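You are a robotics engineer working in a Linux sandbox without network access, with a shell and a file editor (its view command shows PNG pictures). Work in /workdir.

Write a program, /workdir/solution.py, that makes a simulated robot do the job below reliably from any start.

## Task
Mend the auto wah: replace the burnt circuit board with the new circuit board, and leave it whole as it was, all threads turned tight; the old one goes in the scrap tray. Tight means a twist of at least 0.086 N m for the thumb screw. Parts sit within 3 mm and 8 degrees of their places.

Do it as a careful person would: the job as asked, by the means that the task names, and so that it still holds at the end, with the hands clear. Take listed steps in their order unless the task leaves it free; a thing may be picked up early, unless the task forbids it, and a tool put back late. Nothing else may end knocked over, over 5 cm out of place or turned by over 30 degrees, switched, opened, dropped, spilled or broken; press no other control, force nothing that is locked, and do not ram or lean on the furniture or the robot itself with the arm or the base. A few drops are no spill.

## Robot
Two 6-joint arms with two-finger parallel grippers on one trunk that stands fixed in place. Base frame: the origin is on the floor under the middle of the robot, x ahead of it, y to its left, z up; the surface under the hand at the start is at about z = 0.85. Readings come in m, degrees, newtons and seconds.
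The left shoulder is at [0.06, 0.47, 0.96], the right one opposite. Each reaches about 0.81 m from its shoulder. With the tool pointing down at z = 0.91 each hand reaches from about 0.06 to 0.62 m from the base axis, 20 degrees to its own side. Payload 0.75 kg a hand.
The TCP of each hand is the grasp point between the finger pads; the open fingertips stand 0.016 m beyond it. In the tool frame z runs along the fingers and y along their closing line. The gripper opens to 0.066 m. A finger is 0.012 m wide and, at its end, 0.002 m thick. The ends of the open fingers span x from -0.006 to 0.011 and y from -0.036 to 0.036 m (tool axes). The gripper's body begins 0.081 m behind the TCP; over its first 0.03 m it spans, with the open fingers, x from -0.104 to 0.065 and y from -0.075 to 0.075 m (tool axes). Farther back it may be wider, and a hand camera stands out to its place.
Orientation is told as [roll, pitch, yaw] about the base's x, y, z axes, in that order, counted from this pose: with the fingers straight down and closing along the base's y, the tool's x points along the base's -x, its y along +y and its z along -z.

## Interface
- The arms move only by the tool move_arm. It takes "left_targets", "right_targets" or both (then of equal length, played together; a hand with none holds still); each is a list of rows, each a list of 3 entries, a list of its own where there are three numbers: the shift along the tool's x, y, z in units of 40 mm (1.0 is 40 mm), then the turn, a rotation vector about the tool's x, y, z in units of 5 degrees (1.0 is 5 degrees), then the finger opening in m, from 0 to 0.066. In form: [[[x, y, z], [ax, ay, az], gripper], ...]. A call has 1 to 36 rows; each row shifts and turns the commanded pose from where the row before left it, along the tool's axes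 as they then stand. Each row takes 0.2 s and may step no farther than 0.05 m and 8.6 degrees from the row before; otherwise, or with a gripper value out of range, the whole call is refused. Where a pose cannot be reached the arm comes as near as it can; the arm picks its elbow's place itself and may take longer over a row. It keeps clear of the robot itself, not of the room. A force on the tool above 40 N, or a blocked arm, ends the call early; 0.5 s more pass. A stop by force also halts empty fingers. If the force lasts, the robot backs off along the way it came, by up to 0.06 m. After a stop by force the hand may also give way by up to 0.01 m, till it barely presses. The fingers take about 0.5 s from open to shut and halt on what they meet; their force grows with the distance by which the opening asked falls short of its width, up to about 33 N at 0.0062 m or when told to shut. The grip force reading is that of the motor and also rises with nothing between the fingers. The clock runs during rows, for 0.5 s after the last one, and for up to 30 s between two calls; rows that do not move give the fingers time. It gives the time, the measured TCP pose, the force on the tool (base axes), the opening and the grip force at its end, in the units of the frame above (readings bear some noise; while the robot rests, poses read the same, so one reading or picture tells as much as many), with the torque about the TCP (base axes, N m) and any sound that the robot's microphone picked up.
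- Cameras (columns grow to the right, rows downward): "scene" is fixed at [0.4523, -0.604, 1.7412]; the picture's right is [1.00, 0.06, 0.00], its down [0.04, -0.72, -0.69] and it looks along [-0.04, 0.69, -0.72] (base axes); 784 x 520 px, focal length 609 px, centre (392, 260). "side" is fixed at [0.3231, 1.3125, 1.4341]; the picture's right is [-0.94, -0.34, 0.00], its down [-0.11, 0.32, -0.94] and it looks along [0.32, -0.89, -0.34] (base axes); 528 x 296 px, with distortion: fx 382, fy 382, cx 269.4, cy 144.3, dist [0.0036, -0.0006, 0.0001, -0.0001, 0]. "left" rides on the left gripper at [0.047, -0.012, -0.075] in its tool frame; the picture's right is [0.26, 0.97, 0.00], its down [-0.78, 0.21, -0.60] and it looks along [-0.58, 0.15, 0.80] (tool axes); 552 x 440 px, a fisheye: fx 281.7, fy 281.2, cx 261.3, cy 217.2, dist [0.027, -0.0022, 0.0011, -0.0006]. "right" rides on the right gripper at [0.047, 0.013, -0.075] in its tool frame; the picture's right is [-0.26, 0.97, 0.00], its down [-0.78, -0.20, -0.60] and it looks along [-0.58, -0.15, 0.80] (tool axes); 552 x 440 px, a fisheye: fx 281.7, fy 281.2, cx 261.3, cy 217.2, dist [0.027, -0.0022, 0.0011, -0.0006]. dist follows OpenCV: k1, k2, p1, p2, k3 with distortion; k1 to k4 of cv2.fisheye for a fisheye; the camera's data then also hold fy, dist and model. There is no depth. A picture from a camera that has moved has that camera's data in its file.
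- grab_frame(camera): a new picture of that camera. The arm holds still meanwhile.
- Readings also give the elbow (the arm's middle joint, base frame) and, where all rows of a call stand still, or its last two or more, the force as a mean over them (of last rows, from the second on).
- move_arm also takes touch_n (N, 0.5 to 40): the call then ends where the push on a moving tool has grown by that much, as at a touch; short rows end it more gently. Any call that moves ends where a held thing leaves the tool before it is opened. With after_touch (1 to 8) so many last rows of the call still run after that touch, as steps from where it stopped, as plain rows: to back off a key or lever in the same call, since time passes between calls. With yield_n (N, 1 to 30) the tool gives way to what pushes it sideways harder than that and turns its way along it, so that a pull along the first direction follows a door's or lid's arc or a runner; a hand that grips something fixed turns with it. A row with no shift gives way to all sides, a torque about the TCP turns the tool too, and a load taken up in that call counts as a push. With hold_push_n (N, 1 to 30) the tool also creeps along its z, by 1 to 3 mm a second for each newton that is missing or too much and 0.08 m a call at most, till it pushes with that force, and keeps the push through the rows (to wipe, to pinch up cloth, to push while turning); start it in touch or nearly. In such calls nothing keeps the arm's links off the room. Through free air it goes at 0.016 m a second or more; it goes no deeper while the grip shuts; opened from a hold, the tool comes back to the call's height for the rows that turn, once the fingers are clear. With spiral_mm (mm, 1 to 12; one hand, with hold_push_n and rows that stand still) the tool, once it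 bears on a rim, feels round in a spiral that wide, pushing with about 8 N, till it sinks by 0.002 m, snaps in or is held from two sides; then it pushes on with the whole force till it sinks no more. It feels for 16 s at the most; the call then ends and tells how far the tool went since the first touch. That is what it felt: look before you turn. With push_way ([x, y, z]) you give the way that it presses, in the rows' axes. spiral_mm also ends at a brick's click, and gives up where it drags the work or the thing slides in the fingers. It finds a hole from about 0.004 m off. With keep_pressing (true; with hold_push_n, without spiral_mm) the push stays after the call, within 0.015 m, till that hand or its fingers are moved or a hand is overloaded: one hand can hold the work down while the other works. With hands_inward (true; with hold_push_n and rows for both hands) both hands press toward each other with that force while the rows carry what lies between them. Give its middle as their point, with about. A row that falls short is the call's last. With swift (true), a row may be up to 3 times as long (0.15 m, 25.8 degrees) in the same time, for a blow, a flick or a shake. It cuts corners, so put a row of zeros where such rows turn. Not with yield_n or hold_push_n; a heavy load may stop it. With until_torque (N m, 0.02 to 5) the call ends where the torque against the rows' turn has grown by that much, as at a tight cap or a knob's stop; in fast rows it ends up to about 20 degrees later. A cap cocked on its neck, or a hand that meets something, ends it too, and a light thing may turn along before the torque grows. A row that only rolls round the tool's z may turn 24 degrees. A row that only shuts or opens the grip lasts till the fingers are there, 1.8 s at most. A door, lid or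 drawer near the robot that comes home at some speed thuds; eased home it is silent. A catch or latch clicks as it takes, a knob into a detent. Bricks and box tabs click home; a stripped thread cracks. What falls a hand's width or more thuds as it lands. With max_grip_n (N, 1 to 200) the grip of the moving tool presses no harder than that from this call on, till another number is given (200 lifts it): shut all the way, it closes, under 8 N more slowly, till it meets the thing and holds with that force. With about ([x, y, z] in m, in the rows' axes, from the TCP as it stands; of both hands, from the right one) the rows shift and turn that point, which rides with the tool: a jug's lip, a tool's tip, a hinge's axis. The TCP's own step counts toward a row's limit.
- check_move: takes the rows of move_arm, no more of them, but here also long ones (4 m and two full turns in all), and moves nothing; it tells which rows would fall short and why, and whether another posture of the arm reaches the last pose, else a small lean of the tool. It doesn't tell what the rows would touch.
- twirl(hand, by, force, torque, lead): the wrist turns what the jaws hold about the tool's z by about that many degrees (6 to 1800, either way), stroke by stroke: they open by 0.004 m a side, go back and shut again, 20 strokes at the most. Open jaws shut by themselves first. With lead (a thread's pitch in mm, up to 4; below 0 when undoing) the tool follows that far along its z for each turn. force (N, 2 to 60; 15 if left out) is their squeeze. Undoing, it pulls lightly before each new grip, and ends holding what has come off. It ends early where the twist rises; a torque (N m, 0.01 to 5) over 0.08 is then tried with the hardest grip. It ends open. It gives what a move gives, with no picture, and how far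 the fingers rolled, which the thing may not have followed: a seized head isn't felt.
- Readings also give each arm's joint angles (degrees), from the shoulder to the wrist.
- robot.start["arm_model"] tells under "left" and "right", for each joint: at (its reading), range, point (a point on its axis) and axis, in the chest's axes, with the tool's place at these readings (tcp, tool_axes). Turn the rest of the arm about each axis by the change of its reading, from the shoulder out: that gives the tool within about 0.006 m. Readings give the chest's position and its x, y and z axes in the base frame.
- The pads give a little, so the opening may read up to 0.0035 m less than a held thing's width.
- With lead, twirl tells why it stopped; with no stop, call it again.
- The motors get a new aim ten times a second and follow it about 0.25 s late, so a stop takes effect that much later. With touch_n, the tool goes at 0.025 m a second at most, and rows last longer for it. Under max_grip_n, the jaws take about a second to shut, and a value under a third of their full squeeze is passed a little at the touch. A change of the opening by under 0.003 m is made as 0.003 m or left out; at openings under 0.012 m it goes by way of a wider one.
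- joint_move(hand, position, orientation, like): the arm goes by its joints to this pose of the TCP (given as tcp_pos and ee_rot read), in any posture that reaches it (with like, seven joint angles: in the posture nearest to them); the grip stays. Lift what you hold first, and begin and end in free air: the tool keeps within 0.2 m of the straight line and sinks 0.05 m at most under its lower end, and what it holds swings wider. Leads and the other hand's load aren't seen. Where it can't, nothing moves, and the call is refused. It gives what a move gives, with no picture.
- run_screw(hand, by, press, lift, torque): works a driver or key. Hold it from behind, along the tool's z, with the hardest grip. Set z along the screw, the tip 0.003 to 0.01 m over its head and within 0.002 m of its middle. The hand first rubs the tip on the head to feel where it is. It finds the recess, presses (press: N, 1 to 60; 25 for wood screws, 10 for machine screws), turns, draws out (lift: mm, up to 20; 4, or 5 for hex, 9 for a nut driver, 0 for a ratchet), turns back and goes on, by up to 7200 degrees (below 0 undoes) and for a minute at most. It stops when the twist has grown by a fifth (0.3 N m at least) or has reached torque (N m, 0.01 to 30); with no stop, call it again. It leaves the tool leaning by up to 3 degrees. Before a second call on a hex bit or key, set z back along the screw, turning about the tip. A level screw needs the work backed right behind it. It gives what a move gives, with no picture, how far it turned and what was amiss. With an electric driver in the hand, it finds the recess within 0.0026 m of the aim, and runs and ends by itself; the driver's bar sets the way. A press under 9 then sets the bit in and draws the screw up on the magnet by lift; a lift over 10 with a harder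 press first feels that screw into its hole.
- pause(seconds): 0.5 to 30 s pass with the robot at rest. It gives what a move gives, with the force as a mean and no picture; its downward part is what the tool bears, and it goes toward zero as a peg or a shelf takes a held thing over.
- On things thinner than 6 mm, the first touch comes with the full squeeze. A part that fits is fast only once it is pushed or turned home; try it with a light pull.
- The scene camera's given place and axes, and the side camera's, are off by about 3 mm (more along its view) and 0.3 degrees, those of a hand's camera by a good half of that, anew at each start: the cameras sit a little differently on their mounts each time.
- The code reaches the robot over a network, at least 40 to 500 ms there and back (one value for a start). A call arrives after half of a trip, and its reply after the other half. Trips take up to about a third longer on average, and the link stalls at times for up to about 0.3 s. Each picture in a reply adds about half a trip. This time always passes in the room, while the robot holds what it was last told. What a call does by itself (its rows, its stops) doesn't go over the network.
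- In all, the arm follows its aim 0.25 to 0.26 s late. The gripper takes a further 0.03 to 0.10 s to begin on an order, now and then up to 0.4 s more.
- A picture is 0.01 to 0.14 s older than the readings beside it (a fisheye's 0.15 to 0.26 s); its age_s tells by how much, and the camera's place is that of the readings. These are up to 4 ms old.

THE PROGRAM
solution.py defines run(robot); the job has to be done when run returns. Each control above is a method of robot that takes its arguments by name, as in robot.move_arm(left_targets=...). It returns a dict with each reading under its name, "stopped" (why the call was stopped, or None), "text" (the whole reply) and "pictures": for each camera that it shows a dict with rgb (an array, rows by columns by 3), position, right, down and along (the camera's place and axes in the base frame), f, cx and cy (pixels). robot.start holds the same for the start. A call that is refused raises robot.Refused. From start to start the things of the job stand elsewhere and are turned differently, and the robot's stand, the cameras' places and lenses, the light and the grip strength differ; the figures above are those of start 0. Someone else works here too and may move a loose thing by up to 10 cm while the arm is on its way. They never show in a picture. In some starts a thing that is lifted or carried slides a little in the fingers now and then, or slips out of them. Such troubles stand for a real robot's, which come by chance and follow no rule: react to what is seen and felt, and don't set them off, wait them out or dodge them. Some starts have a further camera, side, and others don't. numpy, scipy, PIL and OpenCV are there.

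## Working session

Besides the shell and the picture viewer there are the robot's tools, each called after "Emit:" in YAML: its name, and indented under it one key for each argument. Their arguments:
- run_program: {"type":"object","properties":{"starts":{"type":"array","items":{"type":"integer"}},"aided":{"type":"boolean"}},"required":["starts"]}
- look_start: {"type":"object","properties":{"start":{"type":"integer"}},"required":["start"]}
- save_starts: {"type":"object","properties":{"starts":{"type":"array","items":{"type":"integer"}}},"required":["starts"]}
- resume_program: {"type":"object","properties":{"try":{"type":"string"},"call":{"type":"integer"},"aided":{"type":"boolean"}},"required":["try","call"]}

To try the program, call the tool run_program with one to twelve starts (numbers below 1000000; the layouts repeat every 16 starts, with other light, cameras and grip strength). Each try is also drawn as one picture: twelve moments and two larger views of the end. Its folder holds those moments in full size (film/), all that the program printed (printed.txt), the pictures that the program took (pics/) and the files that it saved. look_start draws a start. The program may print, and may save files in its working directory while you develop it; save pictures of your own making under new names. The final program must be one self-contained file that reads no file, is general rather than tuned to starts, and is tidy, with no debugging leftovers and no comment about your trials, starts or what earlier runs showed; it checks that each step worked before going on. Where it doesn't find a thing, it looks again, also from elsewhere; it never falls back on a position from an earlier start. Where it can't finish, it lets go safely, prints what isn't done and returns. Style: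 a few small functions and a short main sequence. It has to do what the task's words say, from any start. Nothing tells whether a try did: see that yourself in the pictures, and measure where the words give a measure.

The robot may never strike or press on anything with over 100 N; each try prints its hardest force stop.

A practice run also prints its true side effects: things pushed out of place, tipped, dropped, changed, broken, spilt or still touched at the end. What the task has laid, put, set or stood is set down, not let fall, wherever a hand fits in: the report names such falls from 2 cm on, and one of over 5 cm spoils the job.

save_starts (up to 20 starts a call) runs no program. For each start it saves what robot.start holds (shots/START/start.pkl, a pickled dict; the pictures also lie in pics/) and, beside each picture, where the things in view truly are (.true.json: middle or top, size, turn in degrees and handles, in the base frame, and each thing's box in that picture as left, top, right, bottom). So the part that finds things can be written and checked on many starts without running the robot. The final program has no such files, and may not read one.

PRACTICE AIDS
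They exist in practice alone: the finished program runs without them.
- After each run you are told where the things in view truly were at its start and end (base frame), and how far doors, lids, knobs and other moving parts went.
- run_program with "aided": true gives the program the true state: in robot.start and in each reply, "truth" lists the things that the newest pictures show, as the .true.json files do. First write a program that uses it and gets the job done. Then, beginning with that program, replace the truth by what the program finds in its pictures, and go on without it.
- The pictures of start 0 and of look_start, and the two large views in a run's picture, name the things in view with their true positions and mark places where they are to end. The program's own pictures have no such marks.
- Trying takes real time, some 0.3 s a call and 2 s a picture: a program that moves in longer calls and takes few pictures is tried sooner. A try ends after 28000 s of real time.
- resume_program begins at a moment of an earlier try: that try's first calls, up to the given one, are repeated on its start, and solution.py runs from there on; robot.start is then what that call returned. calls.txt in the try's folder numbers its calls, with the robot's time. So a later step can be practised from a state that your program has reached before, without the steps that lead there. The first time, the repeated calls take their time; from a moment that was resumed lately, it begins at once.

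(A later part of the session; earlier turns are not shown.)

```bash
cd /workdir && cat src/f_moves.py src/g_job.py src/z_dev.py
```

```text
# ---------------------------------------------------------------- picking and placing

def drawn_back(tool):
    """The pose from which the camera sees at travel height what it would see from tool."""
    return tool @ pose((0, 0, (TRAVEL - tool[2, 3]) / tool[2, 2]))


def visit(bench, hand, thing, tool):
    """Fly over a thing, as for a pose of the tool, and look at it; if it isn't there, search for it."""
    bench.use(hand)
    hand.opening, hand.error = WIDE, hand.anchor
    hand.fly(drawn_back(tool))
    spreads = bench.context(thing)
    if thing.root() is not bench.case:
        spreads[thing.root()] = LYING
    if not bench.look(hand, spreads, search=40):
        missing = thing if any(other.match > SEEN for other in spreads) else thing.root()
        bench.find(missing, missing.world(), 0.13, hand)
        raise Trouble(f"the {missing.name} was not where it had been")


def approach(bench, hand, goal, thing, margin):
    """Steer to goal(), which each picture of a thing makes more exact; tells whether that was seen."""
    hand.settle(goal(), 2.5 * MM, tries=2)
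    for _ in range(3):
        seen = bench.look(hand, bench.context(thing)) or bench.look(hand, bench.context(thing), search=10)
        near = hand.is_at(goal(), 2.5 * MM)
        hand.settle(goal(), margin)
        if near:
            break
    return seen


def pick(bench, hand, thing, grip):
    def goal(height=0):
        return raised(thing.world() @ grip, height)

    hand.opening = thing.grip.opening
    hand.shift(goal(35 * MM))
    if not approach(bench, hand, lambda: goal(18 * MM), thing, 1.5 * MM):
        raise Trouble(f"the {thing.name} has shifted")
    approach(bench, hand, goal, thing, 0.8 * MM)
    hand.grip(0)
    debug_reply(hand, "gripped")  # DEV
    if abs(hand.gap - thing.grip.width) > 2 * MM:
        raise Trouble(f"the grip on the {thing.name} failed")
    thing.pass_to(hand)
    hand.shift(raised(hand.tool, 14 * MM), 3 * MM)
    hand.rise()


def lower(hand, goal):
    """Go down to a pose; where the way is blocked, feel round for it."""
    hand.shift(goal, 2.5 * MM, touching=True)
    for radius in (2 * MM, 3.5 * MM, None):
        debug_print("   lowered to", (-hand.miss(goal) / U).round(1))  # DEV
        if hand.miss(goal)[2] > -6 * MM:
            return
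        if radius is None:
            raise Trouble("the way down is blocked")
        hand.wiggle(radius)


def insert(bench, hand, thing, seat, goal):
    """Bring the held thing down stop by stop, and rub it home until it is seen to sit."""
    for stop, (height, margin) in enumerate(seat.stops):
        lower(hand, goal(height))
        seen = approach(bench, hand, lambda: goal(height), seat.on, margin)
        if thing.match < SEEN or not (seen or stop):
            raise Trouble(f"the {thing.name} can't be lined up with the {seat.on.name}")
    hand.shift(goal(-4 * MM), 2.5 * MM, touching=True)
    debug_print("   pressed to", (-hand.miss(goal()) / U).round(1))  # DEV
    for radius in (2 * MM, 3.5 * MM):
        hand.wiggle(radius)
        bench.look(hand, bench.context(seat.on))
        debug_print("   rubbed to", (-hand.miss(goal()) / U).round(1))  # DEV
        debug_truth(bench, thing)  # DEV
        if seat.fits(thing):
            return
    raise Trouble(f"the {thing.name} doesn't go home")


def put(bench, hand, thing, seat, frame):
    """Set the held thing on a seat or on the mat; tells whether it was seen there afterwards."""
    def goal(height=0):
        return raised(frame if seat is None else seat.on.world() @ frame, height) @ inv(thing.frame)

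    hand.fly(goal())
    bench.look(hand, {})
    if seat:
        insert(bench, hand, thing, seat, goal)
    else:
        hand.settle(goal(15 * MM), 2 * MM, tries=3)
        hand.shift(goal(-4 * MM), 3 * MM, touching=True)
    debug_reply(hand, "down")  # DEV
    hand.grip(thing.grip.opening)
    thing.on, thing.frame = seat and seat.on, frame
    hand.shift(raised(hand.tool, 25 * MM), 5 * MM)
    hand.opening = WIDE
    hand.shift(raised(hand.tool, 10 * MM))
    seen = bench.look(hand, {**bench.context(thing), thing: UNSURE if seat else LYING}, search=16)
    if seen and seat and seat.holds(thing):
        thing.frame = frame
    debug_truth(bench, thing)  # DEV
    return seen


def move(bench, thing, seat=None):
    """Take a thing one stage on its way to a seat, or to the mat; tells whether it got through that stage."""
    hand, grip, seat, frame = bench.plan(thing, seat)
    if seat:                                # the empty hand goes there first, to learn how its readings are off
        visit(bench, hand, seat.on, seat.on.world() @ frame @ grip)
        approach(bench, hand, lambda: raised(seat.on.world() @ frame @ grip, seat.stops[0, 0]), seat.on, 3 * MM)
    error, planned = hand.error, thing.world()
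    visit(bench, hand, thing, planned @ grip)
    if (abs(step_to(thing.world(), planned)) > spread(15, 15, 8, 8)).any():
        return False
    pick(bench, hand, thing, grip)
    if seat:
        hand.error = error
    return put(bench, hand, thing, seat, frame)


def bring(bench, thing, seat):
    return seat.holds(thing) or (move(bench, thing, seat) and seat.holds(thing))


def let_go(bench):
    """After a mishap: set down what a hand still holds, or else note where it fell and free the fingers."""
    for hand in bench.hands:
        thing = bench.load(hand)
        if hand.opening and not thing:
            continue
        hand.wait()
        if thing and not hand.opening and abs(hand.gap - thing.grip.width) < 3 * MM:
            put(bench, hand, thing, None, bench.spot_for(hand, thing))
            continue
        if thing:
            thing.on, thing.frame = None, flat(*thing.world()[:2, 3], TABLE + thing.base, yaw_of(thing.world()))
        hand.grip(min(hand.gap + 8 * MM, WIDE))
        hand.rise()
        if thing:
            bench.find(thing, thing.frame, 0.13, hand)


# ---------------------------------------------------------------- the thumb screws

LOOSE = 2 * MM                              # a head that stands higher than this over the plate is not down


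def head_grip(screw, yaw, height=0):
    return upright(carry(screw.world(), (0, 0, 3 * MM + TIP + height)), yaw)


def go_to_screw(bench, screw):
    """Bring the nearer hand over a screw, with its fingers a little wider than the head."""
    hand = min(bench.hands, key=lambda h: norm(h.arm(head_grip(screw, 0))))
    visit(bench, hand, screw, head_grip(screw, 0))
    hand.opening = 26 * MM
    if not approach(bench, hand, lambda: head_grip(screw, 0, 12 * MM), screw, 1.5 * MM):
        raise Trouble("the back plate has shifted")
    hand.shift(head_grip(screw, 0), 5 * MM)
    return hand


def take_head(bench, hand, screw, roll):
    """Open the fingers, wind the wrist back to this angle and grip the head; tells how high that stands."""
    hand.grip(26 * MM, roll)
    yaw = heading(hand.tool)
    approach(bench, hand, lambda: head_grip(screw, yaw), screw, 1.1 * MM)
    hand.grip(0)
    if abs(hand.gap - 14.5 * MM) > 2 * MM:
        raise Trouble("the grip on a thumb screw failed")
    return screw.frame[2, 3] - SCREW_SEATS[0][2, 3]


def undo(bench, screw):
    """Turn a screw back until it has risen out of its thread."""
    hand = go_to_screw(bench, screw)
    for stroke in range(12):
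        height = take_head(bench, hand, screw, -ROLL)
        hand.send(hand.rolls(hand.aim, ROLL))
        if stroke >= 7 and height > LOOSE:
            hand.grip(26 * MM)
            return True
    raise Trouble("a thumb screw doesn't come loose")


def tighten(bench, screw):
    """Turn a screw in until its head is down and it resists with well over the twist that counts as tight."""
    hand = go_to_screw(bench, screw)
    for twist in [0.15] * 8 + [0.11] * 4:   # fingers that slip on the head before the first still reach the second
        height = take_head(bench, hand, screw, ROLL)
        hand.shift(raised(hand.tool, -1.5 * MM), touching=True)
        hand.send(hand.rolls(hand.aim, -ROLL, 9.5 * DEG), until_torque=twist)
        debug_reply(hand, "turned %.1f" % (height / MM))  # DEV
        if hand.reply["stopped"] and height < LOOSE:
            hand.grip(26 * MM)
            debug_truth(bench, screw)  # DEV
            return True
    raise Trouble("a thumb screw doesn't get tight")


# ---------------------------------------------------------------- the job

def survey(bench):
    """Find the pedal, the new board and the tray, and show the pedal to each hand that can work at it."""
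    bench.find(bench.case, flat(0.38, 0.05, 0), 0.25)
    for thing in (bench.new, bench.tray):
        bench.find(thing, flat(0.38, bench.case.frame[1, 3] - 0.15, 0), 0.25)
    view, doubt = upright(bench.case.frame[:3, 3], 0), spread(15, 0, 0, 0.5)
    for hand in sorted(bench.hands, key=lambda h: norm(h.arm(view))):
        if np.isfinite(hand.strain(bench.case.frame @ bench.plate.grip.tools)).any():
            bench.use(hand)
            hand.fly(view)
            if not bench.look(hand, {bench.plate: FIXED, bench.case: doubt}, search=50):
                raise Trouble("the pedal was not recognised from close by")
            doubt = FIXED
    return True


def open_pedal(bench):
    if not move(bench, bench.plate):
        return False
    bench.old.on, bench.old.frame = bench.case, BOARD_SEAT
    bench.battery.on, bench.battery.frame = bench.old, BATTERY_SEAT
    return True


def steps(bench):
    """What to do, in order; each function tells whether it saw its step done."""
    in_tray = Seat(bench.tray, [flat(0, 0, TRAY_FLOOR, yaw * DEG) for yaw in (0, 15, -15, 90, -90, 180, 165, -165)],
                   [(32, 2)], leeway=8)
    on_pins = Seat(bench.case, [BOARD_SEAT], [(28, 0.5), (11, 0.45)])
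    in_pocket = Seat(bench.new, [BATTERY_SEAT], [(26, 2), (10, 0.45)])
    on_case = Seat(bench.case, [np.eye(4)], [(13, 0.6), (6, 0.4)])
    return [
        ("find the things", survey),
        ("undo the first screw", undo, bench.screws[0]),
        ("undo the second screw", undo, bench.screws[1]),
        ("take off the back plate", open_pedal),
        ("take out the battery", move, bench.battery),
        ("take out the burnt board", move, bench.old, in_tray),
        ("fit the new board", bring, bench.new, on_pins),
        ("put the burnt board in the scrap tray", bring, bench.old, in_tray),
        ("put the battery back", bring, bench.battery, in_pocket),
        ("put the back plate on", bring, bench.plate, on_case),
        ("tighten the first screw", tighten, bench.screws[0]),
        ("tighten the second screw", tighten, bench.screws[1]),
    ]


def attempt(bench, step, *things, tries=8):
    """Try a step until it is done, each time with empty hands."""
    for _ in range(tries):
        try:
            let_go(bench)
            if step(bench, *things):
                return True
        except (Trouble, bench.robot.Refused) as trouble:
            print(f"Setback: {trouble}.")
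            debug_trouble(bench, trouble)  # DEV
    return False


def withdraw(bench):
    bench.use(None)
    return True


def run(robot):
    robot = Proxy(robot)  # DEV
    bench = Bench(robot)
    to_do = steps(bench)
    debug_resume(bench, to_do)  # DEV
    while to_do and attempt(bench, *to_do[0][1:]):
        to_do.pop(0)
        if debug_step(bench, to_do): break  # DEV
    attempt(bench, withdraw)
    print("Not done: " + ", ".join(step[0] for step in to_do) + "." if to_do else "The auto wah is mended.")
    debug_truth(bench)  # DEV


import pickle, os, copy, sys
np.set_printoptions(precision=4, suppress=True, linewidth=200)
DBG = dict(n=0, quiet=False, last=None, call=0)
RESUME = None   # (run folder, call)
STOP = None
_Picture_init = Picture.__init__
def _init(self, data):
    _Picture_init(self, data); self.data = data
Picture.__init__ = _init
U = spread(1, 1, 1, 1)
def debug_print(*a):
    if DBG['quiet']: return
    if 'log' not in DBG: DBG['log'] = open('log.txt', 'w')
    print(*a, file=DBG['log'], flush=True)
def debug_reply(hand, tag):
    l = hand.reply; h = hand.side
    ex = [x for x in l['text'].split('\n') if not x.startswith(('left_', 'right_', 'chest', 'clock', 'left joints', 'right joints', 'stops so far'))]
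    if ex or tag != 'send':
        debug_print('#%d' % DBG['call'], tag, h, 't=%.1f' % l['clock'], 'tool', hand.tool[:3, 3], l[h + '_ee_rot'], 'F', l[h + '_wrist_force'], 'T', l[h + '_ft_torque'], 'gap', l[h + '_finger_gap'], l[h + '_grip_force'], ' | '.join(ex))
def debug_miss(hand, goal, before, turns, slope, touching):
    debug_print('   miss', (hand.miss(goal) / U).round(1), 'bias', (hand.bias / U).round(1), 'touch' if touching else '')
    with open('moves.pkl', 'ab') as f:
        pickle.dump(dict(side=hand.side, call=DBG['call'], before=before, read=hand.read, aim=hand.aim, turns=turns, slope=slope, slope2=hand.jacobian(), touching=touching,
                         bias=hand.bias.copy(), miss=hand.miss(goal), joints=hand.joints, shoulder=hand.shoulder, F=hand.reply[hand.side + '_wrist_force']), f)
def _state(bench):
    ids = {x: k for k, x in enumerate(bench.things + bench.hands)}
    return dict(things=[(ids.get(t.on), t.frame) for t in bench.things],
                hands=[{k: v for k, v in vars(h).items() if k not in ('robot', 'rest')} for h in bench.hands])
def _restore(bench, state):
    every = bench.things + bench.hands
    for t, (on, frame) in zip(bench.things, state['things']): t.on, t.frame = None if on is None else every[on], frame
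    for h, d in zip(bench.hands, state['hands']): vars(h).update(d)
def debug_shot(hand, picture, spreads=(), search=0, tag=''):
    bench = DBG['bench']
    d = dict(pic=_pack(dict(pictures=dict(p=picture.data)))['pictures']['p'], cam=hand.side, tag=tag or DBG.get('step', ''), state=_state(bench),
             spreads=[(bench.things.index(t), s) for t, s in dict(spreads).items()], truth=DBG.get('truth'), search=search, call=DBG['call'])
    DBG['last'] = d; DBG['lastpic'] = picture; DBG['dump'] = bool(spreads)
    DBG['n'] += 1; pickle.dump(d, open('shot%03d.pkl' % DBG['n'], 'wb'))
    if not spreads: debug_print('   SHOT', DBG['n'], '#%d' % DBG['call'], hand.side)
def debug_fit(picture, edges, close):
    picture.fit = [(e[2], e[5], c) for e, c in zip(edges, close)]
    if DBG.get('lastpic') is picture:
        DBG['last']['fit'] = picture.fit
        pickle.dump(DBG['last'], open('shot%03d.pkl' % DBG['n'], 'wb'))
def _show(t):
    f = t.frame
    if isinstance(t.on, Hand): f = pose(turn=POINT_DOWN) @ f
    r = Rotation.from_matrix(f[:3, :3]).as_euler('xyz', degrees=True)
    return '%s %.2f %s %s' % (t.name.split()[-1], t.match, (f[:3, 3] / MM).round(1).tolist(), r.round(1).tolist())
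def debug_look(hand, spreads):
    debug_print('   LOOK', DBG['n'], '#%d' % DBG['call'], hand.side, (hand.error / U).round(1), ' | '.join(_show(t) for t in spreads))
def debug_plan(bench, thing, hand, grip, goal, cost):
    g = thing.grip.tools[grip]
    debug_print('   PLAN', thing.name, bench.hands[hand].side, 'yaw', round(heading(g) / DEG), 'lean', round(np.arcsin((spin((0, 0, -heading(g))) @ g[:3, 2])[0]) / DEG),
                'to', goal[0] and goal[0].on.name, goal[1][:3, 3], round(yaw_of(goal[1]) / DEG), 'cost %.2f' % cost)
def debug_truth(bench, thing=None):
    if 'truth' not in bench.robot.start: return
    for t in bench.robot.grab_frame(camera='scene')['truth']:
        names = ('board', 'blue batt', 'plate', 'screw', 'pedal case', 'scrap') if thing is None else (thing.name.split()[0].replace('battery', 'blue batt'), 'pedal case')
        if any(n in t['name'] for n in names) and 'centre' in t:
            debug_print('   TRUE', t['name'], t['centre'], t['yaw'], t['tilt'], t['foot_top_z'])
def debug_step(bench, to_do):
    DBG['step'] = to_do[0][0] if to_do else 'end'
    clock = max(h.reply['clock'] for h in bench.hands)
    debug_print('=== STEP', DBG['step'], '#%d' % DBG['call'], 't=%.0f' % clock)
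    pickle.dump((len(to_do), DBG['n'], _state(bench)), open('ckpt%04d.pkl' % DBG['call'], 'wb'))
    DBG['to_do'] = to_do
    return STOP is not None and STOP in DBG['step']
def debug_trouble(bench, trouble):
    debug_print('!!! TROUBLE', trouble, '#%d' % DBG['call'], 't=%.0f' % max(h.reply['clock'] for h in bench.hands))
    debug_truth(bench)
    if 'to_do' in DBG: pickle.dump((len(DBG['to_do']), DBG['n'], _state(bench)), open('ckpt%04d.pkl' % DBG['call'], 'wb'))
    DBG['troubles'] = DBG.get('troubles', 0) + 1
    if DBG['troubles'] > MAX_TROUBLES: raise SystemError('too many troubles')
MAX_TROUBLES = 8
def debug_resume(bench, to_do):
    DBG['bench'] = bench
    if RESUME:
        left, DBG['n'], state = pickle.load(open('/workdir/runs/%s/ckpt%04d.pkl' % RESUME, 'rb'))
        _restore(bench, state); del to_do[:len(to_do) - left]; DBG['call'] = RESUME[1]
    DBG['to_do'] = to_do
def _pack(r):
    r = dict(r)
    if r.get('pictures'):
        r['pictures'] = {c: {**p, 'rgb': cv2.imencode('.png', p['rgb'])[1]} for c, p in r['pictures'].items()}
    return r
class Proxy:
    def __init__(self, robot):
        self.robot = robot; self.Refused = robot.Refused
        self.start = pickle.load(open('/workdir/runs/%s/start.pkl' % RESUME[0], 'rb')) if RESUME else robot.start
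        pickle.dump(self.start, open('start.pkl', 'wb'))
    def __getattr__(self, name):
        def call(**k):
            DBG['call'] += 1
            r = getattr(self.robot, name)(**k)
            if r.get('truth'): DBG['truth'] = r['truth']
            return r
        return call
```

Emit:
run_program:
  starts: [0,2,3,5,6,9,10,11,13,15]
  aided: true

```text
start 0: the program crashed; ended at 381 s after 258 calls; force stops 0; side effects: wah burnt board is still touched; picture: runs/019_start0/film.png
truly, at the start (base frame, m): new circuit board middle [0.299, -0.129, 0.859], turned 97.0 degrees; back plate middle [0.36, 0.07, 0.912], turned -90.0 degrees; thumb screw middle [0.36, 0.121, 0.91], turned -90.0 degrees; thumb screw middle [0.36, 0.019, 0.91], turned -90.0 degrees; wah scrap top [0.459, -0.117, 0.854], turned -89.0 degrees; wah pedal case middle [0.36, 0.07, 0.883], turned -90.0 degrees; scrap tray middle [0.459, -0.117, 0.864], turned -89.0 degrees; nine-volt battery middle [0.585, -0.065, 0.874], turned -117.0 degrees; test button middle [0.614, 0.162, 0.887], slid to -0.0 (shut 0.0, open 0.004); nine-volt battery middle [0.6, 0.03, 0.874], turned -98.0 degrees; tip tinner tin lid middle [0.59, 0.33, 0.865], turned -90.0 degrees; guitar pick middle [0.546, 0.377, 0.851], turned 21.0 degrees; battery tester middle [0.63, 0.14, 0.865], turned -90.0 degrees; tip tinner tin middle [0.59, 0.33, 0.857], turned -90.0 degrees; nine-volt battery middle [0.645, -0.005, 0.874], turned -56.0 degrees; spare pickup middle [0.619, -0.168, 0.859], turned -70.0 degrees
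truly, at the end (base frame, m): new circuit board middle [0.299, -0.129, 0.859], turned 97.0 degrees; blue battery middle [0.464, 0.216, 0.858], turned -89.0 degrees; back plate middle [0.359, 0.245, 0.857], turned -90.0 degrees; thumb screw middle [0.359, 0.296, 0.861], turned 23.0 degrees; thumb screw middle [0.359, 0.194, 0.861], turned -38.0 degrees; burnt circuit board middle [0.461, -0.113, 0.959], turned -89.0 degrees; wah scrap top [0.459, -0.117, 0.854], turned -89.0 degrees; scrap tray middle [0.459, -0.117, 0.864], turned -89.0 degrees; nine-volt battery middle [0.585, -0.065, 0.874], turned -117.0 degrees; wah pedal case middle [0.359, 0.069, 0.883], turned -90.0 degrees; nine-volt battery middle [0.6, 0.03, 0.874], turned -98.0 degrees; spare pickup middle [0.619, -0.168, 0.859], turned -70.0 degrees; nine-volt battery middle [0.645, -0.005, 0.874], turned -56.0 degrees; battery tester middle [0.63, 0.14, 0.865], turned -90.0 degrees; test button middle [0.614, 0.162, 0.887], slid to -0.0 (shut 0.0, open 0.004); guitar pick middle [0.546, 0.377, 0.851], turned 21.0 degrees
truly, parts that move: test button slides from 0 (shut) to 4 (open) mm: -0 at the start, -0 to -0 on the way, -0 at the end
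Setback: the burnt board can't be lined up with the scrap tray.
Setback: row 10 steps farther than a row can; nothing moved.
Setback: row 10 steps farther than a row can; nothing moved.
Setback: row 10 steps farther than a row can; nothing moved.
Setback: row 10 steps farther than a row can; nothing moved.
Setback: row 10 steps farther than a row can; nothing moved.
Setback: row 10 steps farther than a row can; nothing moved.
Setback: row 10 steps farther than a row can; nothing moved.
Setback: row 10 steps farther than a row can; nothing moved.
Traceback (most recent call last):
  File "solution.py", line 1098, in attempt
    let_go(bench)
    ~~~~~~^^^^^^^
  File "solution.py", line 977, in let_go
    put(bench, hand, thing, None, bench.spot_for(hand, thing))
    ~~~^^^^^^^^^^^^^^^^^^^^^^^^^^^^^^^^^^^^^^^^^^^^^^^^^^^^^^^
  File "solution.py", line 929, in put
    hand.fly(goal())
    ~~~~~~~~^^^^^^^^
  File "solution.py", line 636, in fly
    self.send(aims)
    ~~~~~~~~~^^^^^^
  File "solution.py", line 579, in send
    self.note(self.robot.move_arm(**{self.side + "_targets": rows}, **options))
              ~~~~~~~~~~~~~~~~~~~^^^^^^^^^^^^^^^^^^^^^^^^^^^^^^^^^^^^^^^^^^^^^
  File "solution.py", line 1219, in call
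    r = getattr(self.robot, name)(**k)
Refused: row 10 steps farther than a row can; nothing moved

During handling of the above exception, another exception occurred:

Traceback (most recent call last):
  File "solution.py", line 1120, in run
    attempt(bench, withdraw)
    ~~~~~~~^^^^^^^^^^^^^^^^^
  File "solution.py", line 1103, in attempt
    debug_trouble(bench, trouble)  # DEV
    ~~~~~~~~~~~~~^^^^^^^^^^^^^^^^
  File "solution.py", line 1198, in debug_trouble
    if DBG['troubles'] > MAX_TROUBLES: raise SystemError('too many troubles')
                                       ^^^^^^^^^^^^^^^^^^^^^^^^^^^^^^^^^^^^^^
SystemError: too many troubles

start 2: the program crashed; ended at 775 s after 447 calls; force stops 0; side effects: none; picture: runs/019_start2/film.png
truly, at the start (base frame, m): new circuit board middle [0.304, -0.069, 0.859], turned 29.0 degrees; back plate middle [0.36, 0.12, 0.912], turned -90.0 degrees; thumb screw middle [0.36, 0.171, 0.91], turned -90.0 degrees; thumb screw middle [0.36, 0.069, 0.91], turned -90.0 degrees; wah scrap top [0.453, -0.093, 0.854], turned -86.0 degrees; wah pedal case middle [0.36, 0.12, 0.883], turned -90.0 degrees; scrap tray middle [0.453, -0.093, 0.864], turned -86.0 degrees; nine-volt battery middle [0.585, -0.015, 0.874], turned -117.0 degrees; test button middle [0.614, 0.212, 0.887], slid to -0.0 (shut 0.0, open 0.004); nine-volt battery middle [0.6, 0.08, 0.874], turned -98.0 degrees; battery tester middle [0.63, 0.19, 0.865], turned -90.0 degrees; spare pickup middle [0.619, -0.118, 0.859], turned -70.0 degrees; nine-volt battery middle [0.645, 0.045, 0.874], turned -56.0 degrees; tip tinner tin lid middle [0.59, 0.38, 0.865], turned -90.0 degrees; tip tinner tin middle [0.59, 0.38, 0.857],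 turned -90.0 degrees; guitar pick middle [0.546, 0.427, 0.851], turned 21.0 degrees
truly, at the end (base frame, m): new circuit board middle [0.36, 0.12, 0.893], turned -89.0 degrees; blue battery middle [0.253, 0.024, 0.858], turned -91.0 degrees; back plate middle [0.361, 0.294, 0.857], turned -90.0 degrees; thumb screw middle [0.361, 0.345, 0.861], turned 24.0 degrees; thumb screw middle [0.361, 0.243, 0.861], turned 24.0 degrees; burnt circuit board middle [0.453, -0.094, 0.863], turned 4.0 degrees; wah scrap top [0.453, -0.093, 0.854], turned -86.0 degrees; wah pedal case middle [0.36, 0.12, 0.883], turned -90.0 degrees; scrap tray middle [0.453, -0.093, 0.864], turned -86.0 degrees; nine-volt battery middle [0.585, -0.015, 0.874], turned -117.0 degrees; nine-volt battery middle [0.6, 0.08, 0.874], turned -98.0 degrees; nine-volt battery middle [0.645, 0.045, 0.874], turned -56.0 degrees; spare pickup middle [0.619, -0.118, 0.859], turned -70.0 degrees
truly, parts that move: test button slides from 0 (shut) to 4 (open) mm: -0 at the start, -0 to -0 on the way, -0 at the end
Setback: the battery doesn't go home.
Setback: the battery has shifted.
Traceback (most recent call last):
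  File "solution.py", line 1117, in run
    while to_do and attempt(bench, *to_do[0][1:]):
                    ~~~~~~~^^^^^^^^^^^^^^^^^^^^^^
  File "solution.py", line 1099, in attempt
    if step(bench, *things):
       ~~~~^^^^^^^^^^^^^^^^
  File "solution.py", line 966, in bring
    return seat.holds(thing) or (move(bench, thing, seat) and seat.holds(thing))
                                 ~~~~^^^^^^^^^^^^^^^^^^^^
  File "solution.py", line 956, in move
    visit(bench, hand, thing, planned @ grip)
    ~~~~~^^^^^^^^^^^^^^^^^^^^^^^^^^^^^^^^^^^^
  File "solution.py", line 859, in visit
    bench.find(missing, missing.world(), 0.13, hand)
    ~~~~~~~~~~^^^^^^^^^^^^^^^^^^^^^^^^^^^^^^^^^^^^^^
  File "solution.py", line 789, in find
    heights = PERCHES if hand and thing.grip and picture.fisheye else (0,)
                                                 ^^^^^^^^^^^^^^^
ValueError: The truth value of an array with more than one element is ambiguous. Use a.any() or a.all()

start 3: the program crashed; ended at 378 s after 253 calls; force stops 0; side effects: wah burnt board is still touched; picture: runs/019_start3/film.png
truly, at the start (base frame, m): new circuit board middle [0.289, -0.105, 0.859], turned -79.0 degrees; back plate middle [0.36, 0.07, 0.912], turned -90.0 degrees; thumb screw middle [0.36, 0.121, 0.91], turned -90.0 degrees; thumb screw middle [0.36, 0.019, 0.91], turned -90.0 degrees; wah scrap top [0.434, -0.112, 0.854], turned -72.0 degrees; wah pedal case middle [0.36, 0.07, 0.883], turned -90.0 degrees; scrap tray middle [0.434, -0.112, 0.864], turned -72.0 degrees; nine-volt battery middle [0.585, -0.065, 0.874], turned -117.0 degrees; test button middle [0.614, 0.162, 0.887], slid to -0.0 (shut 0.0, open 0.004); nine-volt battery middle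 [0.6, 0.03, 0.874], turned -98.0 degrees; battery tester middle [0.63, 0.14, 0.865], turned -90.0 degrees; tip tinner tin lid middle [0.59, 0.33, 0.865], turned -90.0 degrees; nine-volt battery middle [0.645, -0.005, 0.874], turned -56.0 degrees
truly, at the end (base frame, m): new circuit board middle [0.289, -0.105, 0.859], turned -79.0 degrees; blue battery middle [0.464, 0.215, 0.858], turned -91.0 degrees; back plate middle [0.358, 0.247, 0.857], turned -91.0 degrees; thumb screw middle [0.357, 0.3, 0.86], turned 16.0 degrees; thumb screw middle [0.354, 0.197, 0.86], turned 24.0 degrees; burnt circuit board middle [0.439, -0.108, 0.958], turned -72.0 degrees; wah scrap top [0.434, -0.112, 0.854], turned -72.0 degrees; scrap tray middle [0.434, -0.112, 0.864], turned -72.0 degrees; nine-volt battery middle [0.585, -0.065, 0.874], turned -117.0 degrees; wah pedal case middle [0.359, 0.07, 0.883], turned -90.0 degrees; nine-volt battery middle [0.6, 0.03, 0.874], turned -98.0 degrees; spare pickup middle [0.619, -0.168, 0.859], turned -70.0 degrees; nine-volt battery middle [0.645, -0.005, 0.874], turned -56.0 degrees; test button middle [0.614, 0.162, 0.887], slid to -0.0 (shut 0.0, open 0.004); battery tester middle [0.63, 0.14, 0.865], turned -90.0 degrees; guitar pick middle [0.546, 0.377, 0.851], turned 21.0 degrees
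truly, parts that move: test button slides from 0 (shut) to 4 (open) mm: -0 at the start, -0 to -0 on the way, -0 at the end
Setback: the burnt board can't be lined up with the scrap tray.
Setback: row 10 steps farther than a row can; nothing moved.
Setback: row 10 steps farther than a row can; nothing moved.
Setback: row 10 steps farther than a row can; nothing moved.
Setback: row 10 steps farther than a row can; nothing moved.
Setback: row 10 steps farther than a row can; nothing moved.
Setback: row 10 steps farther than a row can; nothing moved.
Setback: row 10 steps farther than a row can; nothing moved.
Setback: row 10 steps farther than a row can; nothing moved.
Traceback (most recent call last):
  File "solution.py", line 1098, in attempt
    let_go(bench)
    ~~~~~~^^^^^^^
  File "solution.py", line 977, in let_go
    put(bench, hand, thing, None, bench.spot_for(hand, thing))
    ~~~^^^^^^^^^^^^^^^^^^^^^^^^^^^^^^^^^^^^^^^^^^^^^^^^^^^^^^^
  File "solution.py", line 929, in put
    hand.fly(goal())
    ~~~~~~~~^^^^^^^^
  File "solution.py", line 636, in fly
    self.send(aims)
    ~~~~~~~~~^^^^^^
  File "solution.py", line 579, in send
    self.note(self.robot.move_arm(**{self.side + "_targets": rows}, **options))
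              ~~~~~~~~~~~~~~~~~~~^^^^^^^^^^^^^^^^^^^^^^^^^^^^^^^^^^^^^^^^^^^^^
  File "solution.py", line 1219, in call
    r = getattr(self.robot, name)(**k)
Refused: row 10 steps farther than a row can; nothing moved

During handling of the above exception, another exception occurred:

Traceback (most recent call last):
  File "solution.py", line 1120, in run
    attempt(bench, withdraw)
    ~~~~~~~^^^^^^^^^^^^^^^^^
  File "solution.py", line 1103, in attempt
    debug_trouble(bench, trouble)  # DEV
    ~~~~~~~~~~~~~^^^^^^^^^^^^^^^^
  File "solution.py", line 1198, in debug_trouble
    if DBG['troubles'] > MAX_TROUBLES: raise SystemError('too many troubles')
                                       ^^^^^^^^^^^^^^^^^^^^^^^^^^^^^^^^^^^^^^
SystemError: too many troubles

start 5: the program crashed; ended at 1209 s after 781 calls; force stops 0; side effects: none; picture: runs/019_start5/film.png
truly, at the start (base frame, m): new circuit board middle [0.354, -0.148, 0.859], turned 75.0 degrees; back plate middle [0.41, 0.02, 0.912], turned -90.0 degrees; thumb screw middle [0.41, 0.071, 0.91], turned -90.0 degrees; thumb screw middle [0.41, -0.031, 0.91], turned -90.0 degrees; wah scrap top [0.506, -0.189, 0.854], turned -81.0 degrees; wah pedal case middle [0.41, 0.02, 0.883], turned -90.0 degrees; scrap tray middle [0.506, -0.189, 0.864], turned -81.0 degrees; nine-volt battery middle [0.635, -0.115, 0.874], turned -117.0 degrees; test button middle [0.664, 0.112, 0.887], slid to -0.0 (shut 0.0, open 0.004); nine-volt battery middle [0.65, -0.02, 0.874], turned -98.0 degrees
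truly, at the end (base frame, m): new circuit board middle [0.41, 0.02, 0.893], turned -90.0 degrees; back plate middle [0.41, 0.019, 0.912], turned -90.0 degrees; thumb screw middle [0.492, 0.158, 0.861], turned 150.0 degrees; thumb screw middle [0.406, -0.027, 0.916], turned 33.0 degrees; burnt circuit board middle [0.505, -0.188, 0.863], turned -81.0 degrees; wah scrap top [0.506, -0.188, 0.854], turned -81.0 degrees; wah pedal case middle [0.41, 0.019, 0.883], turned -90.0 degrees; test button middle [0.664, 0.112, 0.887], slid to -0.0 (shut 0.0, open 0.004); nine-volt battery middle [0.65, -0.02, 0.874], turned -98.0 degrees; battery tester middle [0.68, 0.09, 0.865], turned -90.0 degrees; scrap tray middle [0.506, -0.188, 0.864], turned -81.0 degrees; nine-volt battery middle [0.635, -0.115, 0.874], turned -117.0 degrees; nine-volt battery middle [0.695, -0.055, 0.874], turned -56.0 degrees; tip tinner tin lid middle [0.64, 0.28, 0.865], turned -90.0 degrees; tip tinner tin middle [0.64, 0.28, 0.857], turned -90.0 degrees; guitar pick middle [0.596, 0.327, 0.851], turned 21.0 degrees
truly, parts that move: test button slides from 0 (shut) to 4 (open) mm: -0 at the start, -0 to -0 on the way, -0 at the end
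Setback: the way down is blocked.
Setback: the battery doesn't go home.
Setback: the battery doesn't go home.
Setback: the battery doesn't go home.
Setback: the grip on a thumb screw failed.
Setback: the grip on a thumb screw failed.
Setback: the grip on a thumb screw failed.
Setback: the grip on a thumb screw failed.
Setback: the grip on a thumb screw failed.
Traceback (most recent call last):
  File "solution.py", line 1099, in attempt
    if step(bench, *things):
       ~~~~^^^^^^^^^^^^^^^^
  File "solution.py", line 1034, in tighten
    height = take_head(bench, hand, screw, ROLL)
  File "solution.py", line 1014, in take_head
    raise Trouble("the grip on a thumb screw failed")
<run_path>.Trouble: the grip on a thumb screw failed

During handling of the above exception, another exception occurred:

Traceback (most recent call last):
  File "solution.py", line 1117, in run
    while to_do and attempt(bench, *to_do[0][1:]):
                    ~~~~~~~^^^^^^^^^^^^^^^^^^^^^^
  File "solution.py", line 1103, in attempt
    debug_trouble(bench, trouble)  # DEV
    ~~~~~~~~~~~~~^^^^^^^^^^^^^^^^
  File "solution.py", line 1198, in debug_trouble
    if DBG['troubles'] > MAX_TROUBLES: raise SystemError('too many troubles')
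                                       ^^^^^^^^^^^^^^^^^^^^^^^^^^^^^^^^^^^^^^
SystemError: too many troubles

start 6: the program ran to its end; ended at 991 s after 582 calls; force stops 0; side effects: none; picture: runs/019_start6/film.png
truly, at the start (base frame, m): new circuit board middle [0.285, -0.26, 0.859], turned 69.0 degrees; back plate middle [0.36, -0.03, 0.912], turned -90.0 degrees; thumb screw middle [0.36, 0.021, 0.91], turned -90.0 degrees; thumb screw middle [0.36, -0.081, 0.91], turned -90.0 degrees; wah scrap top [0.455, -0.208, 0.854], turned -90.0 degrees; wah pedal case middle [0.36, -0.03, 0.883], turned -90.0 degrees; scrap tray middle [0.455, -0.208, 0.864], turned -90.0 degrees; nine-volt battery middle [0.585, -0.165, 0.874], turned -117.0 degrees; spare pickup middle [0.619, -0.268, 0.859], turned -70.0 degrees; test button middle [0.614, 0.062, 0.887], slid to -0.0 (shut 0.0, open 0.004); nine-volt battery middle [0.6, -0.07, 0.874], turned -98.0 degrees; nine-volt battery middle [0.645, -0.105, 0.874], turned -56.0 degrees; guitar pick middle [0.546, 0.277, 0.851], turned 21.0 degrees; tip tinner tin lid middle [0.59, 0.23, 0.865], turned -90.0 degrees; battery tester middle [0.63, 0.04, 0.865], turned -90.0 degrees; tip tinner tin middle [0.59, 0.23, 0.857], turned -90.0 degrees
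truly, at the end (base frame, m): new circuit board middle [0.359, -0.031, 0.893], turned -90.0 degrees; back plate middle [0.36, -0.03, 0.912], turned -90.0 degrees; thumb screw middle [0.36, 0.021, 0.912], turned -62.0 degrees; thumb screw middle [0.313, -0.146, 0.856], turned 81.0 degrees; burnt circuit board middle [0.457, -0.206, 0.863], turned -88.0 degrees; wah scrap top [0.456, -0.207, 0.854], turned -90.0 degrees; scrap tray middle [0.456, -0.207, 0.864], turned -90.0 degrees; guitar pick middle [0.562, 0.33, 0.851], turned -16.0 degrees; guitar pick middle [0.546, 0.277, 0.851], turned 21.0 degrees; jack socket middle [0.626, 0.38, 0.883], turned -90.0 degrees; old tone pot middle [0.624, 0.32, 0.875], turned -90.0 degrees; soldering jig middle [0.63, 0.35, 0.865], turned -90.0 degrees; tip tinner tin lid middle [0.59, 0.23, 0.865], turned -90.0 degrees; tip tinner tin middle [0.59, 0.23, 0.857], turned -90.0 degrees; spare pickup middle [0.619, -0.268, 0.859], turned -70.0 degrees; nine-volt battery middle [0.585, -0.165, 0.874], turned -117.0 degrees
truly, parts that move: test button slides from 0 (shut) to 4 (open) mm: -0 at the start, -0 to -0 on the way, -0 at the end
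Setback: the grip on a thumb screw failed.
Setback: the grip on a thumb screw failed.
Setback: the grip on a thumb screw failed.
Setback: the grip on a thumb screw failed.
Setback: the grip on a thumb screw failed.
Setback: the grip on a thumb screw failed.
Setback: the grip on a thumb screw failed.
Setback: the grip on a thumb screw failed.
Not done: tighten the second screw.

start 9: the program ran to its end; ended at 1366 s after 725 calls; force stops 0; side effects: none; picture: runs/019_start9/film.png
truly, at the start (base frame, m): new circuit board middle [0.284, -0.008, 0.859], turned -92.0 degrees; back plate middle [0.36, 0.17, 0.912], turned -90.0 degrees; thumb screw middle [0.36, 0.221, 0.91], turned -90.0 degrees; thumb screw middle [0.36, 0.119, 0.91], turned -90.0 degrees; wah scrap top [0.422, -0.024, 0.854], turned -95.0 degrees; wah pedal case middle [0.36, 0.17, 0.883], turned -90.0 degrees; scrap tray middle [0.422, -0.024, 0.864], turned -95.0 degrees; test button middle [0.614, 0.262, 0.887], slid to -0.0 (shut 0.0, open 0.004); nine-volt battery middle [0.585, 0.035, 0.874], turned -117.0 degrees; nine-volt battery middle [0.6, 0.13, 0.874], turned -98.0 degrees; battery tester middle [0.63, 0.24, 0.865], turned -90.0 degrees; tip tinner tin lid middle [0.59, 0.43, 0.865], turned -90.0 degrees; tip tinner tin middle [0.59, 0.43, 0.857], turned -90.0 degrees; guitar pick middle [0.546, 0.477, 0.851], turned 21.0 degrees; nine-volt battery middle [0.645, 0.095, 0.874], turned -56.0 degrees; spare pickup middle [0.619, -0.068, 0.859], turned -70.0 degrees
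truly, at the end (base frame, m): new circuit board middle [0.36, 0.17, 0.893], turned -90.0 degrees; back plate middle [0.36, 0.17, 0.912], turned -90.0 degrees; thumb screw middle [0.361, 0.118, 0.91], turned -6.0 degrees; burnt circuit board middle [0.425, -0.024, 0.863], turned -79.0 degrees; wah scrap top [0.422, -0.025, 0.854], turned -95.0 degrees; wah pedal case middle [0.361, 0.169, 0.883], turned -90.0 degrees; guitar pick middle [0.546, 0.477, 0.851], turned 21.0 degrees; tip tinner tin lid middle [0.59, 0.43, 0.865], turned -90.0 degrees; tip tinner tin middle [0.59, 0.43, 0.857], turned -90.0 degrees; guitar pick middle [0.562, 0.53, 0.851], turned -16.0 degrees; test button middle [0.614, 0.262, 0.887], slid to -0.0 (shut 0.0, open 0.004); old tone pot middle [0.624, 0.52, 0.875], turned -90.0 degrees; soldering jig middle [0.63, 0.55, 0.865], turned -90.0 degrees; jack socket middle [0.626, 0.58, 0.883], turned -90.0 degrees; battery tester middle [0.63, 0.24, 0.865], turned -90.0 degrees; desoldering wick middle [0.669, 0.399, 0.854], turned -75.0 degrees
truly, parts that move: test button slides from 0 (shut) to 4 (open) mm: -0 at the start, -0 to -0 on the way, -0 at the end
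Setback: the battery doesn't go home.
Setback: the battery doesn't go home.
Setback: the battery doesn't go home.
The auto wah is mended.

start 10: the program crashed; ended at 1109 s after 676 calls; force stops 0; side effects: none; picture: runs/019_start10/film.png
truly, at the start (base frame, m): new circuit board middle [0.33, -0.184, 0.859], turned -18.0 degrees; back plate middle [0.41, 0.02, 0.912], turned -90.0 degrees; thumb screw middle [0.41, 0.071, 0.91], turned -90.0 degrees; thumb screw middle [0.41, -0.031, 0.91], turned -90.0 degrees; wah scrap top [0.51, -0.139, 0.854], turned 98.0 degrees; wah pedal case middle [0.41, 0.02, 0.883], turned -90.0 degrees; scrap tray middle [0.51, -0.139, 0.864], turned 98.0 degrees; nine-volt battery middle [0.635, -0.115, 0.874], turned -117.0 degrees; nine-volt battery middle [0.65, -0.02, 0.874], turned -98.0 degrees; test button middle [0.664, 0.112, 0.887], slid to -0.0 (shut 0.0, open 0.004); spare pickup middle [0.669, -0.218, 0.859], turned -70.0 degrees
truly, at the end (base frame, m): new circuit board middle [0.411, 0.02, 0.893], turned -90.0 degrees; back plate middle [0.411, 0.02, 0.912], turned -90.0 degrees; thumb screw middle [0.464, 0.112, 0.858], turned 55.0 degrees; thumb screw middle [0.411, -0.025, 0.916], turned 22.0 degrees; burnt circuit board middle [0.511, -0.138, 0.863], turned -82.0 degrees; wah scrap top [0.51, -0.138, 0.854], turned 98.0 degrees; wah pedal case middle [0.411, 0.019, 0.883], turned -90.0 degrees; scrap tray middle [0.51, -0.138, 0.864], turned 98.0 degrees; test button middle [0.664, 0.112, 0.887], slid to -0.0 (shut 0.0, open 0.004); nine-volt battery middle [0.65, -0.02, 0.874], turned -98.0 degrees; battery tester middle [0.68, 0.09, 0.865], turned -90.0 degrees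; nine-volt battery middle [0.635, -0.115, 0.874], turned -117.0 degrees; nine-volt battery middle [0.695, -0.055, 0.874], turned -56.0 degrees; tip tinner tin lid middle [0.64, 0.28, 0.865], turned -90.0 degrees; tip tinner tin middle [0.64, 0.28, 0.857], turned -90.0 degrees; guitar pick middle [0.596, 0.327, 0.851], turned 21.0 degrees
truly, parts that move: test button slides from 0 (shut) to 4 (open) mm: -0 at the start, -0 to -0 on the way, -0 at the end
Setback: the way down is blocked.
Setback: the battery doesn't go home.
Setback: the battery doesn't go home.
Setback: the grip on a thumb screw failed.
Setback: the grip on a thumb screw failed.
Setback: the grip on a thumb screw failed.
Setback: the grip on a thumb screw failed.
Setback: the grip on a thumb screw failed.
Setback: the grip on a thumb screw failed.
Traceback (most recent call last):
  File "solution.py", line 1099, in attempt
    if step(bench, *things):
       ~~~~^^^^^^^^^^^^^^^^
  File "solution.py", line 1034, in tighten
    height = take_head(bench, hand, screw, ROLL)
  File "solution.py", line 1014, in take_head
    raise Trouble("the grip on a thumb screw failed")
<run_path>.Trouble: the grip on a thumb screw failed

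During handling of the above exception, another exception occurred:

Traceback (most recent call last):
  File "solution.py", line 1117, in run
    while to_do and attempt(bench, *to_do[0][1:]):
                    ~~~~~~~^^^^^^^^^^^^^^^^^^^^^^
  File "solution.py", line 1103, in attempt
    debug_trouble(bench, trouble)  # DEV
    ~~~~~~~~~~~~~^^^^^^^^^^^^^^^^
  File "solution.py", line 1198, in debug_trouble
    if DBG['troubles'] > MAX_TROUBLES: raise SystemError('too many troubles')
                                       ^^^^^^^^^^^^^^^^^^^^^^^^^^^^^^^^^^^^^^
SystemError: too many troubles

start 11: the program ran to its end; ended at 1590 s after 852 calls; force stops 0; side effects: none; picture: runs/019_start11/film.png
truly, at the start (base frame, m): new circuit board middle [0.362, -0.09, 0.859], turned 6.0 degrees; back plate middle [0.41, 0.17, 0.912], turned -90.0 degrees; thumb screw middle [0.41, 0.221, 0.91], turned -90.0 degrees; thumb screw middle [0.41, 0.119, 0.91], turned -90.0 degrees; wah scrap top [0.477, 0.032, 0.854], turned 178.0 degrees; wah pedal case middle [0.41, 0.17, 0.883], turned -90.0 degrees; scrap tray middle [0.477, 0.032, 0.864], turned 178.0 degrees; test button middle [0.664, 0.262, 0.887], slid to -0.0 (shut 0.0, open 0.004); guitar pick middle [0.596, 0.477, 0.851], turned 21.0 degrees; tip tinner tin lid middle [0.64, 0.43, 0.865], turned -90.0 degrees; tip tinner tin middle [0.64, 0.43, 0.857], turned -90.0 degrees; battery tester middle [0.68, 0.24, 0.865], turned -90.0 degrees; nine-volt battery middle [0.65, 0.13, 0.874], turned -98.0 degrees; guitar pick middle [0.612, 0.53, 0.851], turned -16.0 degrees; nine-volt battery middle [0.635, 0.035, 0.874], turned -117.0 degrees; old tone pot middle [0.674, 0.52, 0.875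], turned -90.0 degrees
truly, at the end (base frame, m): new circuit board middle [0.411, 0.169, 0.893], turned -90.0 degrees; back plate middle [0.411, 0.169, 0.912], turned -90.0 degrees; thumb screw middle [0.411, 0.22, 0.91], turned 60.0 degrees; thumb screw middle [0.411, 0.118, 0.91], turned -112.0 degrees; burnt circuit board middle [0.479, 0.031, 0.863], turned -17.0 degrees; wah scrap top [0.477, 0.032, 0.854], turned 178.0 degrees; wah pedal case middle [0.411, 0.169, 0.883], turned -90.0 degrees; guitar pick middle [0.596, 0.477, 0.851], turned 21.0 degrees; tip tinner tin lid middle [0.64, 0.43, 0.865], turned -90.0 degrees; guitar pick middle [0.612, 0.53, 0.851], turned -16.0 degrees; tip tinner tin middle [0.64, 0.43, 0.857], turned -90.0 degrees; old tone pot middle [0.674, 0.52, 0.875], turned -90.0 degrees; test button middle [0.664, 0.262, 0.887], slid to -0.0 (shut 0.0, open 0.004)
truly, parts that move: test button slides from 0 (shut) to 4 (open) mm: -0 at the start, -0 to -0 on the way, -0 at the end
Setback: a thumb screw doesn't come loose.
Setback: a thumb screw doesn't come loose.
Setback: the battery doesn't go home.
Setback: the battery doesn't go home.
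The auto wah is mended.

start 13: the program crashed; ended at 670 s after 427 calls; force stops 0; side effects: none; picture: runs/019_start13/film.png
truly, at the start (base frame, m): new circuit board middle [0.334, -0.168, 0.859], turned 92.0 degrees; back plate middle [0.41, -0.03, 0.912], turned -90.0 degrees; thumb screw middle [0.41, 0.021, 0.91], turned -90.0 degrees; thumb screw middle [0.41, -0.081, 0.91], turned -90.0 degrees; wah scrap top [0.497, -0.212, 0.854], turned -78.0 degrees; wah pedal case middle [0.41, -0.03, 0.883], turned -90.0 degrees; scrap tray middle [0.497, -0.212, 0.864], turned -78.0 degrees; nine-volt battery middle [0.635, -0.165, 0.874], turned -117.0 degrees; nine-volt battery middle [0.65, -0.07, 0.874], turned -98.0 degrees; test button middle [0.664, 0.062, 0.887], slid to -0.0 (shut 0.0, open 0.004); nine-volt battery middle [0.695, -0.105, 0.874], turned -56.0 degrees; spare pickup middle [0.669, -0.268, 0.859], turned -70.0 degrees; guitar pick middle [0.596, 0.277, 0.851], turned 21.0 degrees
truly, at the end (base frame, m): new circuit board middle [0.41, -0.029, 0.893], turned -90.0 degrees; blue battery middle [0.379, -0.289, 0.858], turned -89.0 degrees; back plate middle [0.344, 0.116, 0.857], turned 2.0 degrees; thumb screw middle [0.292, 0.115, 0.861], turned 114.0 degrees; thumb screw middle [0.394, 0.114, 0.86], turned 119.0 degrees; burnt circuit board middle [0.47, 0.134, 0.859], turned -91.0 degrees; wah scrap top [0.497, -0.212, 0.854], turned -78.0 degrees; wah pedal case middle [0.41, -0.03, 0.883], turned -90.0 degrees; test button middle [0.664, 0.062, 0.887], slid to -0.0 (shut 0.0, open 0.004); tip tinner tin lid middle [0.64, 0.23, 0.865], turned -90.0 degrees; guitar pick middle [0.596, 0.277, 0.851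], turned 21.0 degrees; tip tinner tin middle [0.64, 0.23, 0.857], turned -90.0 degrees; battery tester middle [0.68, 0.04, 0.865], turned -90.0 degrees; guitar pick middle [0.612, 0.33, 0.851], turned -16.0 degrees; nine-volt battery middle [0.65, -0.07, 0.874], turned -98.0 degrees; old tone pot middle [0.674, 0.32, 0.875], turned -90.0 degrees
truly, parts that move: test button slides from 0 (shut) to 4 (open) mm: -0 at the start, -0 to -0 on the way, -0 at the end
Setback: the way down is blocked.
Setback: the left hand was stopped: stopped in row 3 (left hand): the held thing left the tool; the commanded pose is now the measured one.
Traceback (most recent call last):
  File "solution.py", line 1117, in run
    while to_do and attempt(bench, *to_do[0][1:]):
                    ~~~~~~~^^^^^^^^^^^^^^^^^^^^^^
  File "solution.py", line 1098, in attempt
    let_go(bench)
    ~~~~~~^^^^^^^
  File "solution.py", line 984, in let_go
    bench.find(thing, thing.frame, 0.13, hand)
    ~~~~~~~~~~^^^^^^^^^^^^^^^^^^^^^^^^^^^^^^^^
  File "solution.py", line 789, in find
    heights = PERCHES if hand and thing.grip and picture.fisheye else (0,)
                                                 ^^^^^^^^^^^^^^^
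ValueError: The truth value of an array with more than one element is ambiguous. Use a.any() or a.all()

start 15: the program crashed; ended at 529 s after 370 calls; force stops 0; side effects: none; picture: runs/019_start15/film.png
truly, at the start (base frame, m): new circuit board middle [0.342, -0.089, 0.859], turned -95.0 degrees; back plate middle [0.41, 0.07, 0.912], turned -90.0 degrees; thumb screw middle [0.41, 0.121, 0.91], turned -90.0 degrees; thumb screw middle [0.41, 0.019, 0.91], turned -90.0 degrees; wah scrap top [0.465, -0.144, 0.854], turned -86.0 degrees; wah pedal case middle [0.41, 0.07, 0.883], turned -90.0 degrees; scrap tray middle [0.465, -0.144, 0.864], turned -86.0 degrees; test button middle [0.664, 0.162, 0.887], slid to -0.0 (shut 0.0, open 0.004); guitar pick middle [0.596, 0.377, 0.851], turned 21.0 degrees; tip tinner tin lid middle [0.64, 0.33, 0.865], turned -90.0 degrees; tip tinner tin middle [0.64, 0.33, 0.857], turned -90.0 degrees; nine-volt battery middle [0.635, -0.065, 0.874], turned -117.0 degrees; nine-volt battery middle [0.65, 0.03, 0.874], turned -98.0 degrees; battery tester middle [0.68, 0.14, 0.865], turned -90.0 degrees
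truly, at the end (base frame, m): new circuit board middle [0.411, 0.07, 0.893], turned -90.0 degrees; blue battery middle [0.411, 0.054, 0.894], turned -90.0 degrees; back plate middle [0.405, 0.248, 0.857], turned -90.0 degrees; thumb screw middle [0.403, 0.3, 0.86], turned 26.0 degrees; thumb screw middle [0.402, 0.197, 0.86], turned 27.0 degrees; burnt circuit board middle [0.462, -0.145, 0.863], turned -84.0 degrees; wah scrap top [0.465, -0.144, 0.854], turned -86.0 degrees; wah pedal case middle [0.411, 0.07, 0.883], turned -90.0 degrees; guitar pick middle [0.596, 0.377, 0.851], turned 21.0 degrees; tip tinner tin lid middle [0.64, 0.33, 0.865], turned -90.0 degrees; tip tinner tin middle [0.64, 0.33, 0.857], turned -90.0 degrees; test button middle [0.664, 0.162, 0.887], slid to -0.0 (shut 0.0, open 0.004); guitar pick middle [0.612, 0.43, 0.851], turned -16.0 degrees; battery tester middle [0.68, 0.14, 0.865], turned -90.0 degrees; old tone pot middle [0.674, 0.42, 0.875], turned -90.0 degrees; nine-volt battery middle [0.65, 0.03, 0.874], turned -98.0 degrees
truly, parts that move: test button slides from 0 (shut) to 4 (open) mm: -0 at the start, -0 to -0 on the way, -0 at the end
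Setback: the left hand was stopped: stopped in row 7 (left hand): the held thing left the tool; the commanded pose is now the measured one.
Traceback (most recent call last):
  File "solution.py", line 1117, in run
    while to_do and attempt(bench, *to_do[0][1:]):
                    ~~~~~~~^^^^^^^^^^^^^^^^^^^^^^
  File "solution.py", line 1098, in attempt
    let_go(bench)
    ~~~~~~^^^^^^^
  File "solution.py", line 984, in let_go
    bench.find(thing, thing.frame, 0.13, hand)
    ~~~~~~~~~~^^^^^^^^^^^^^^^^^^^^^^^^^^^^^^^^
  File "solution.py", line 789, in find
    heights = PERCHES if hand and thing.grip and picture.fisheye else (0,)
                                                 ^^^^^^^^^^^^^^^
ValueError: The truth value of an array with more than one element is ambiguous. Use a.any() or a.all()
```

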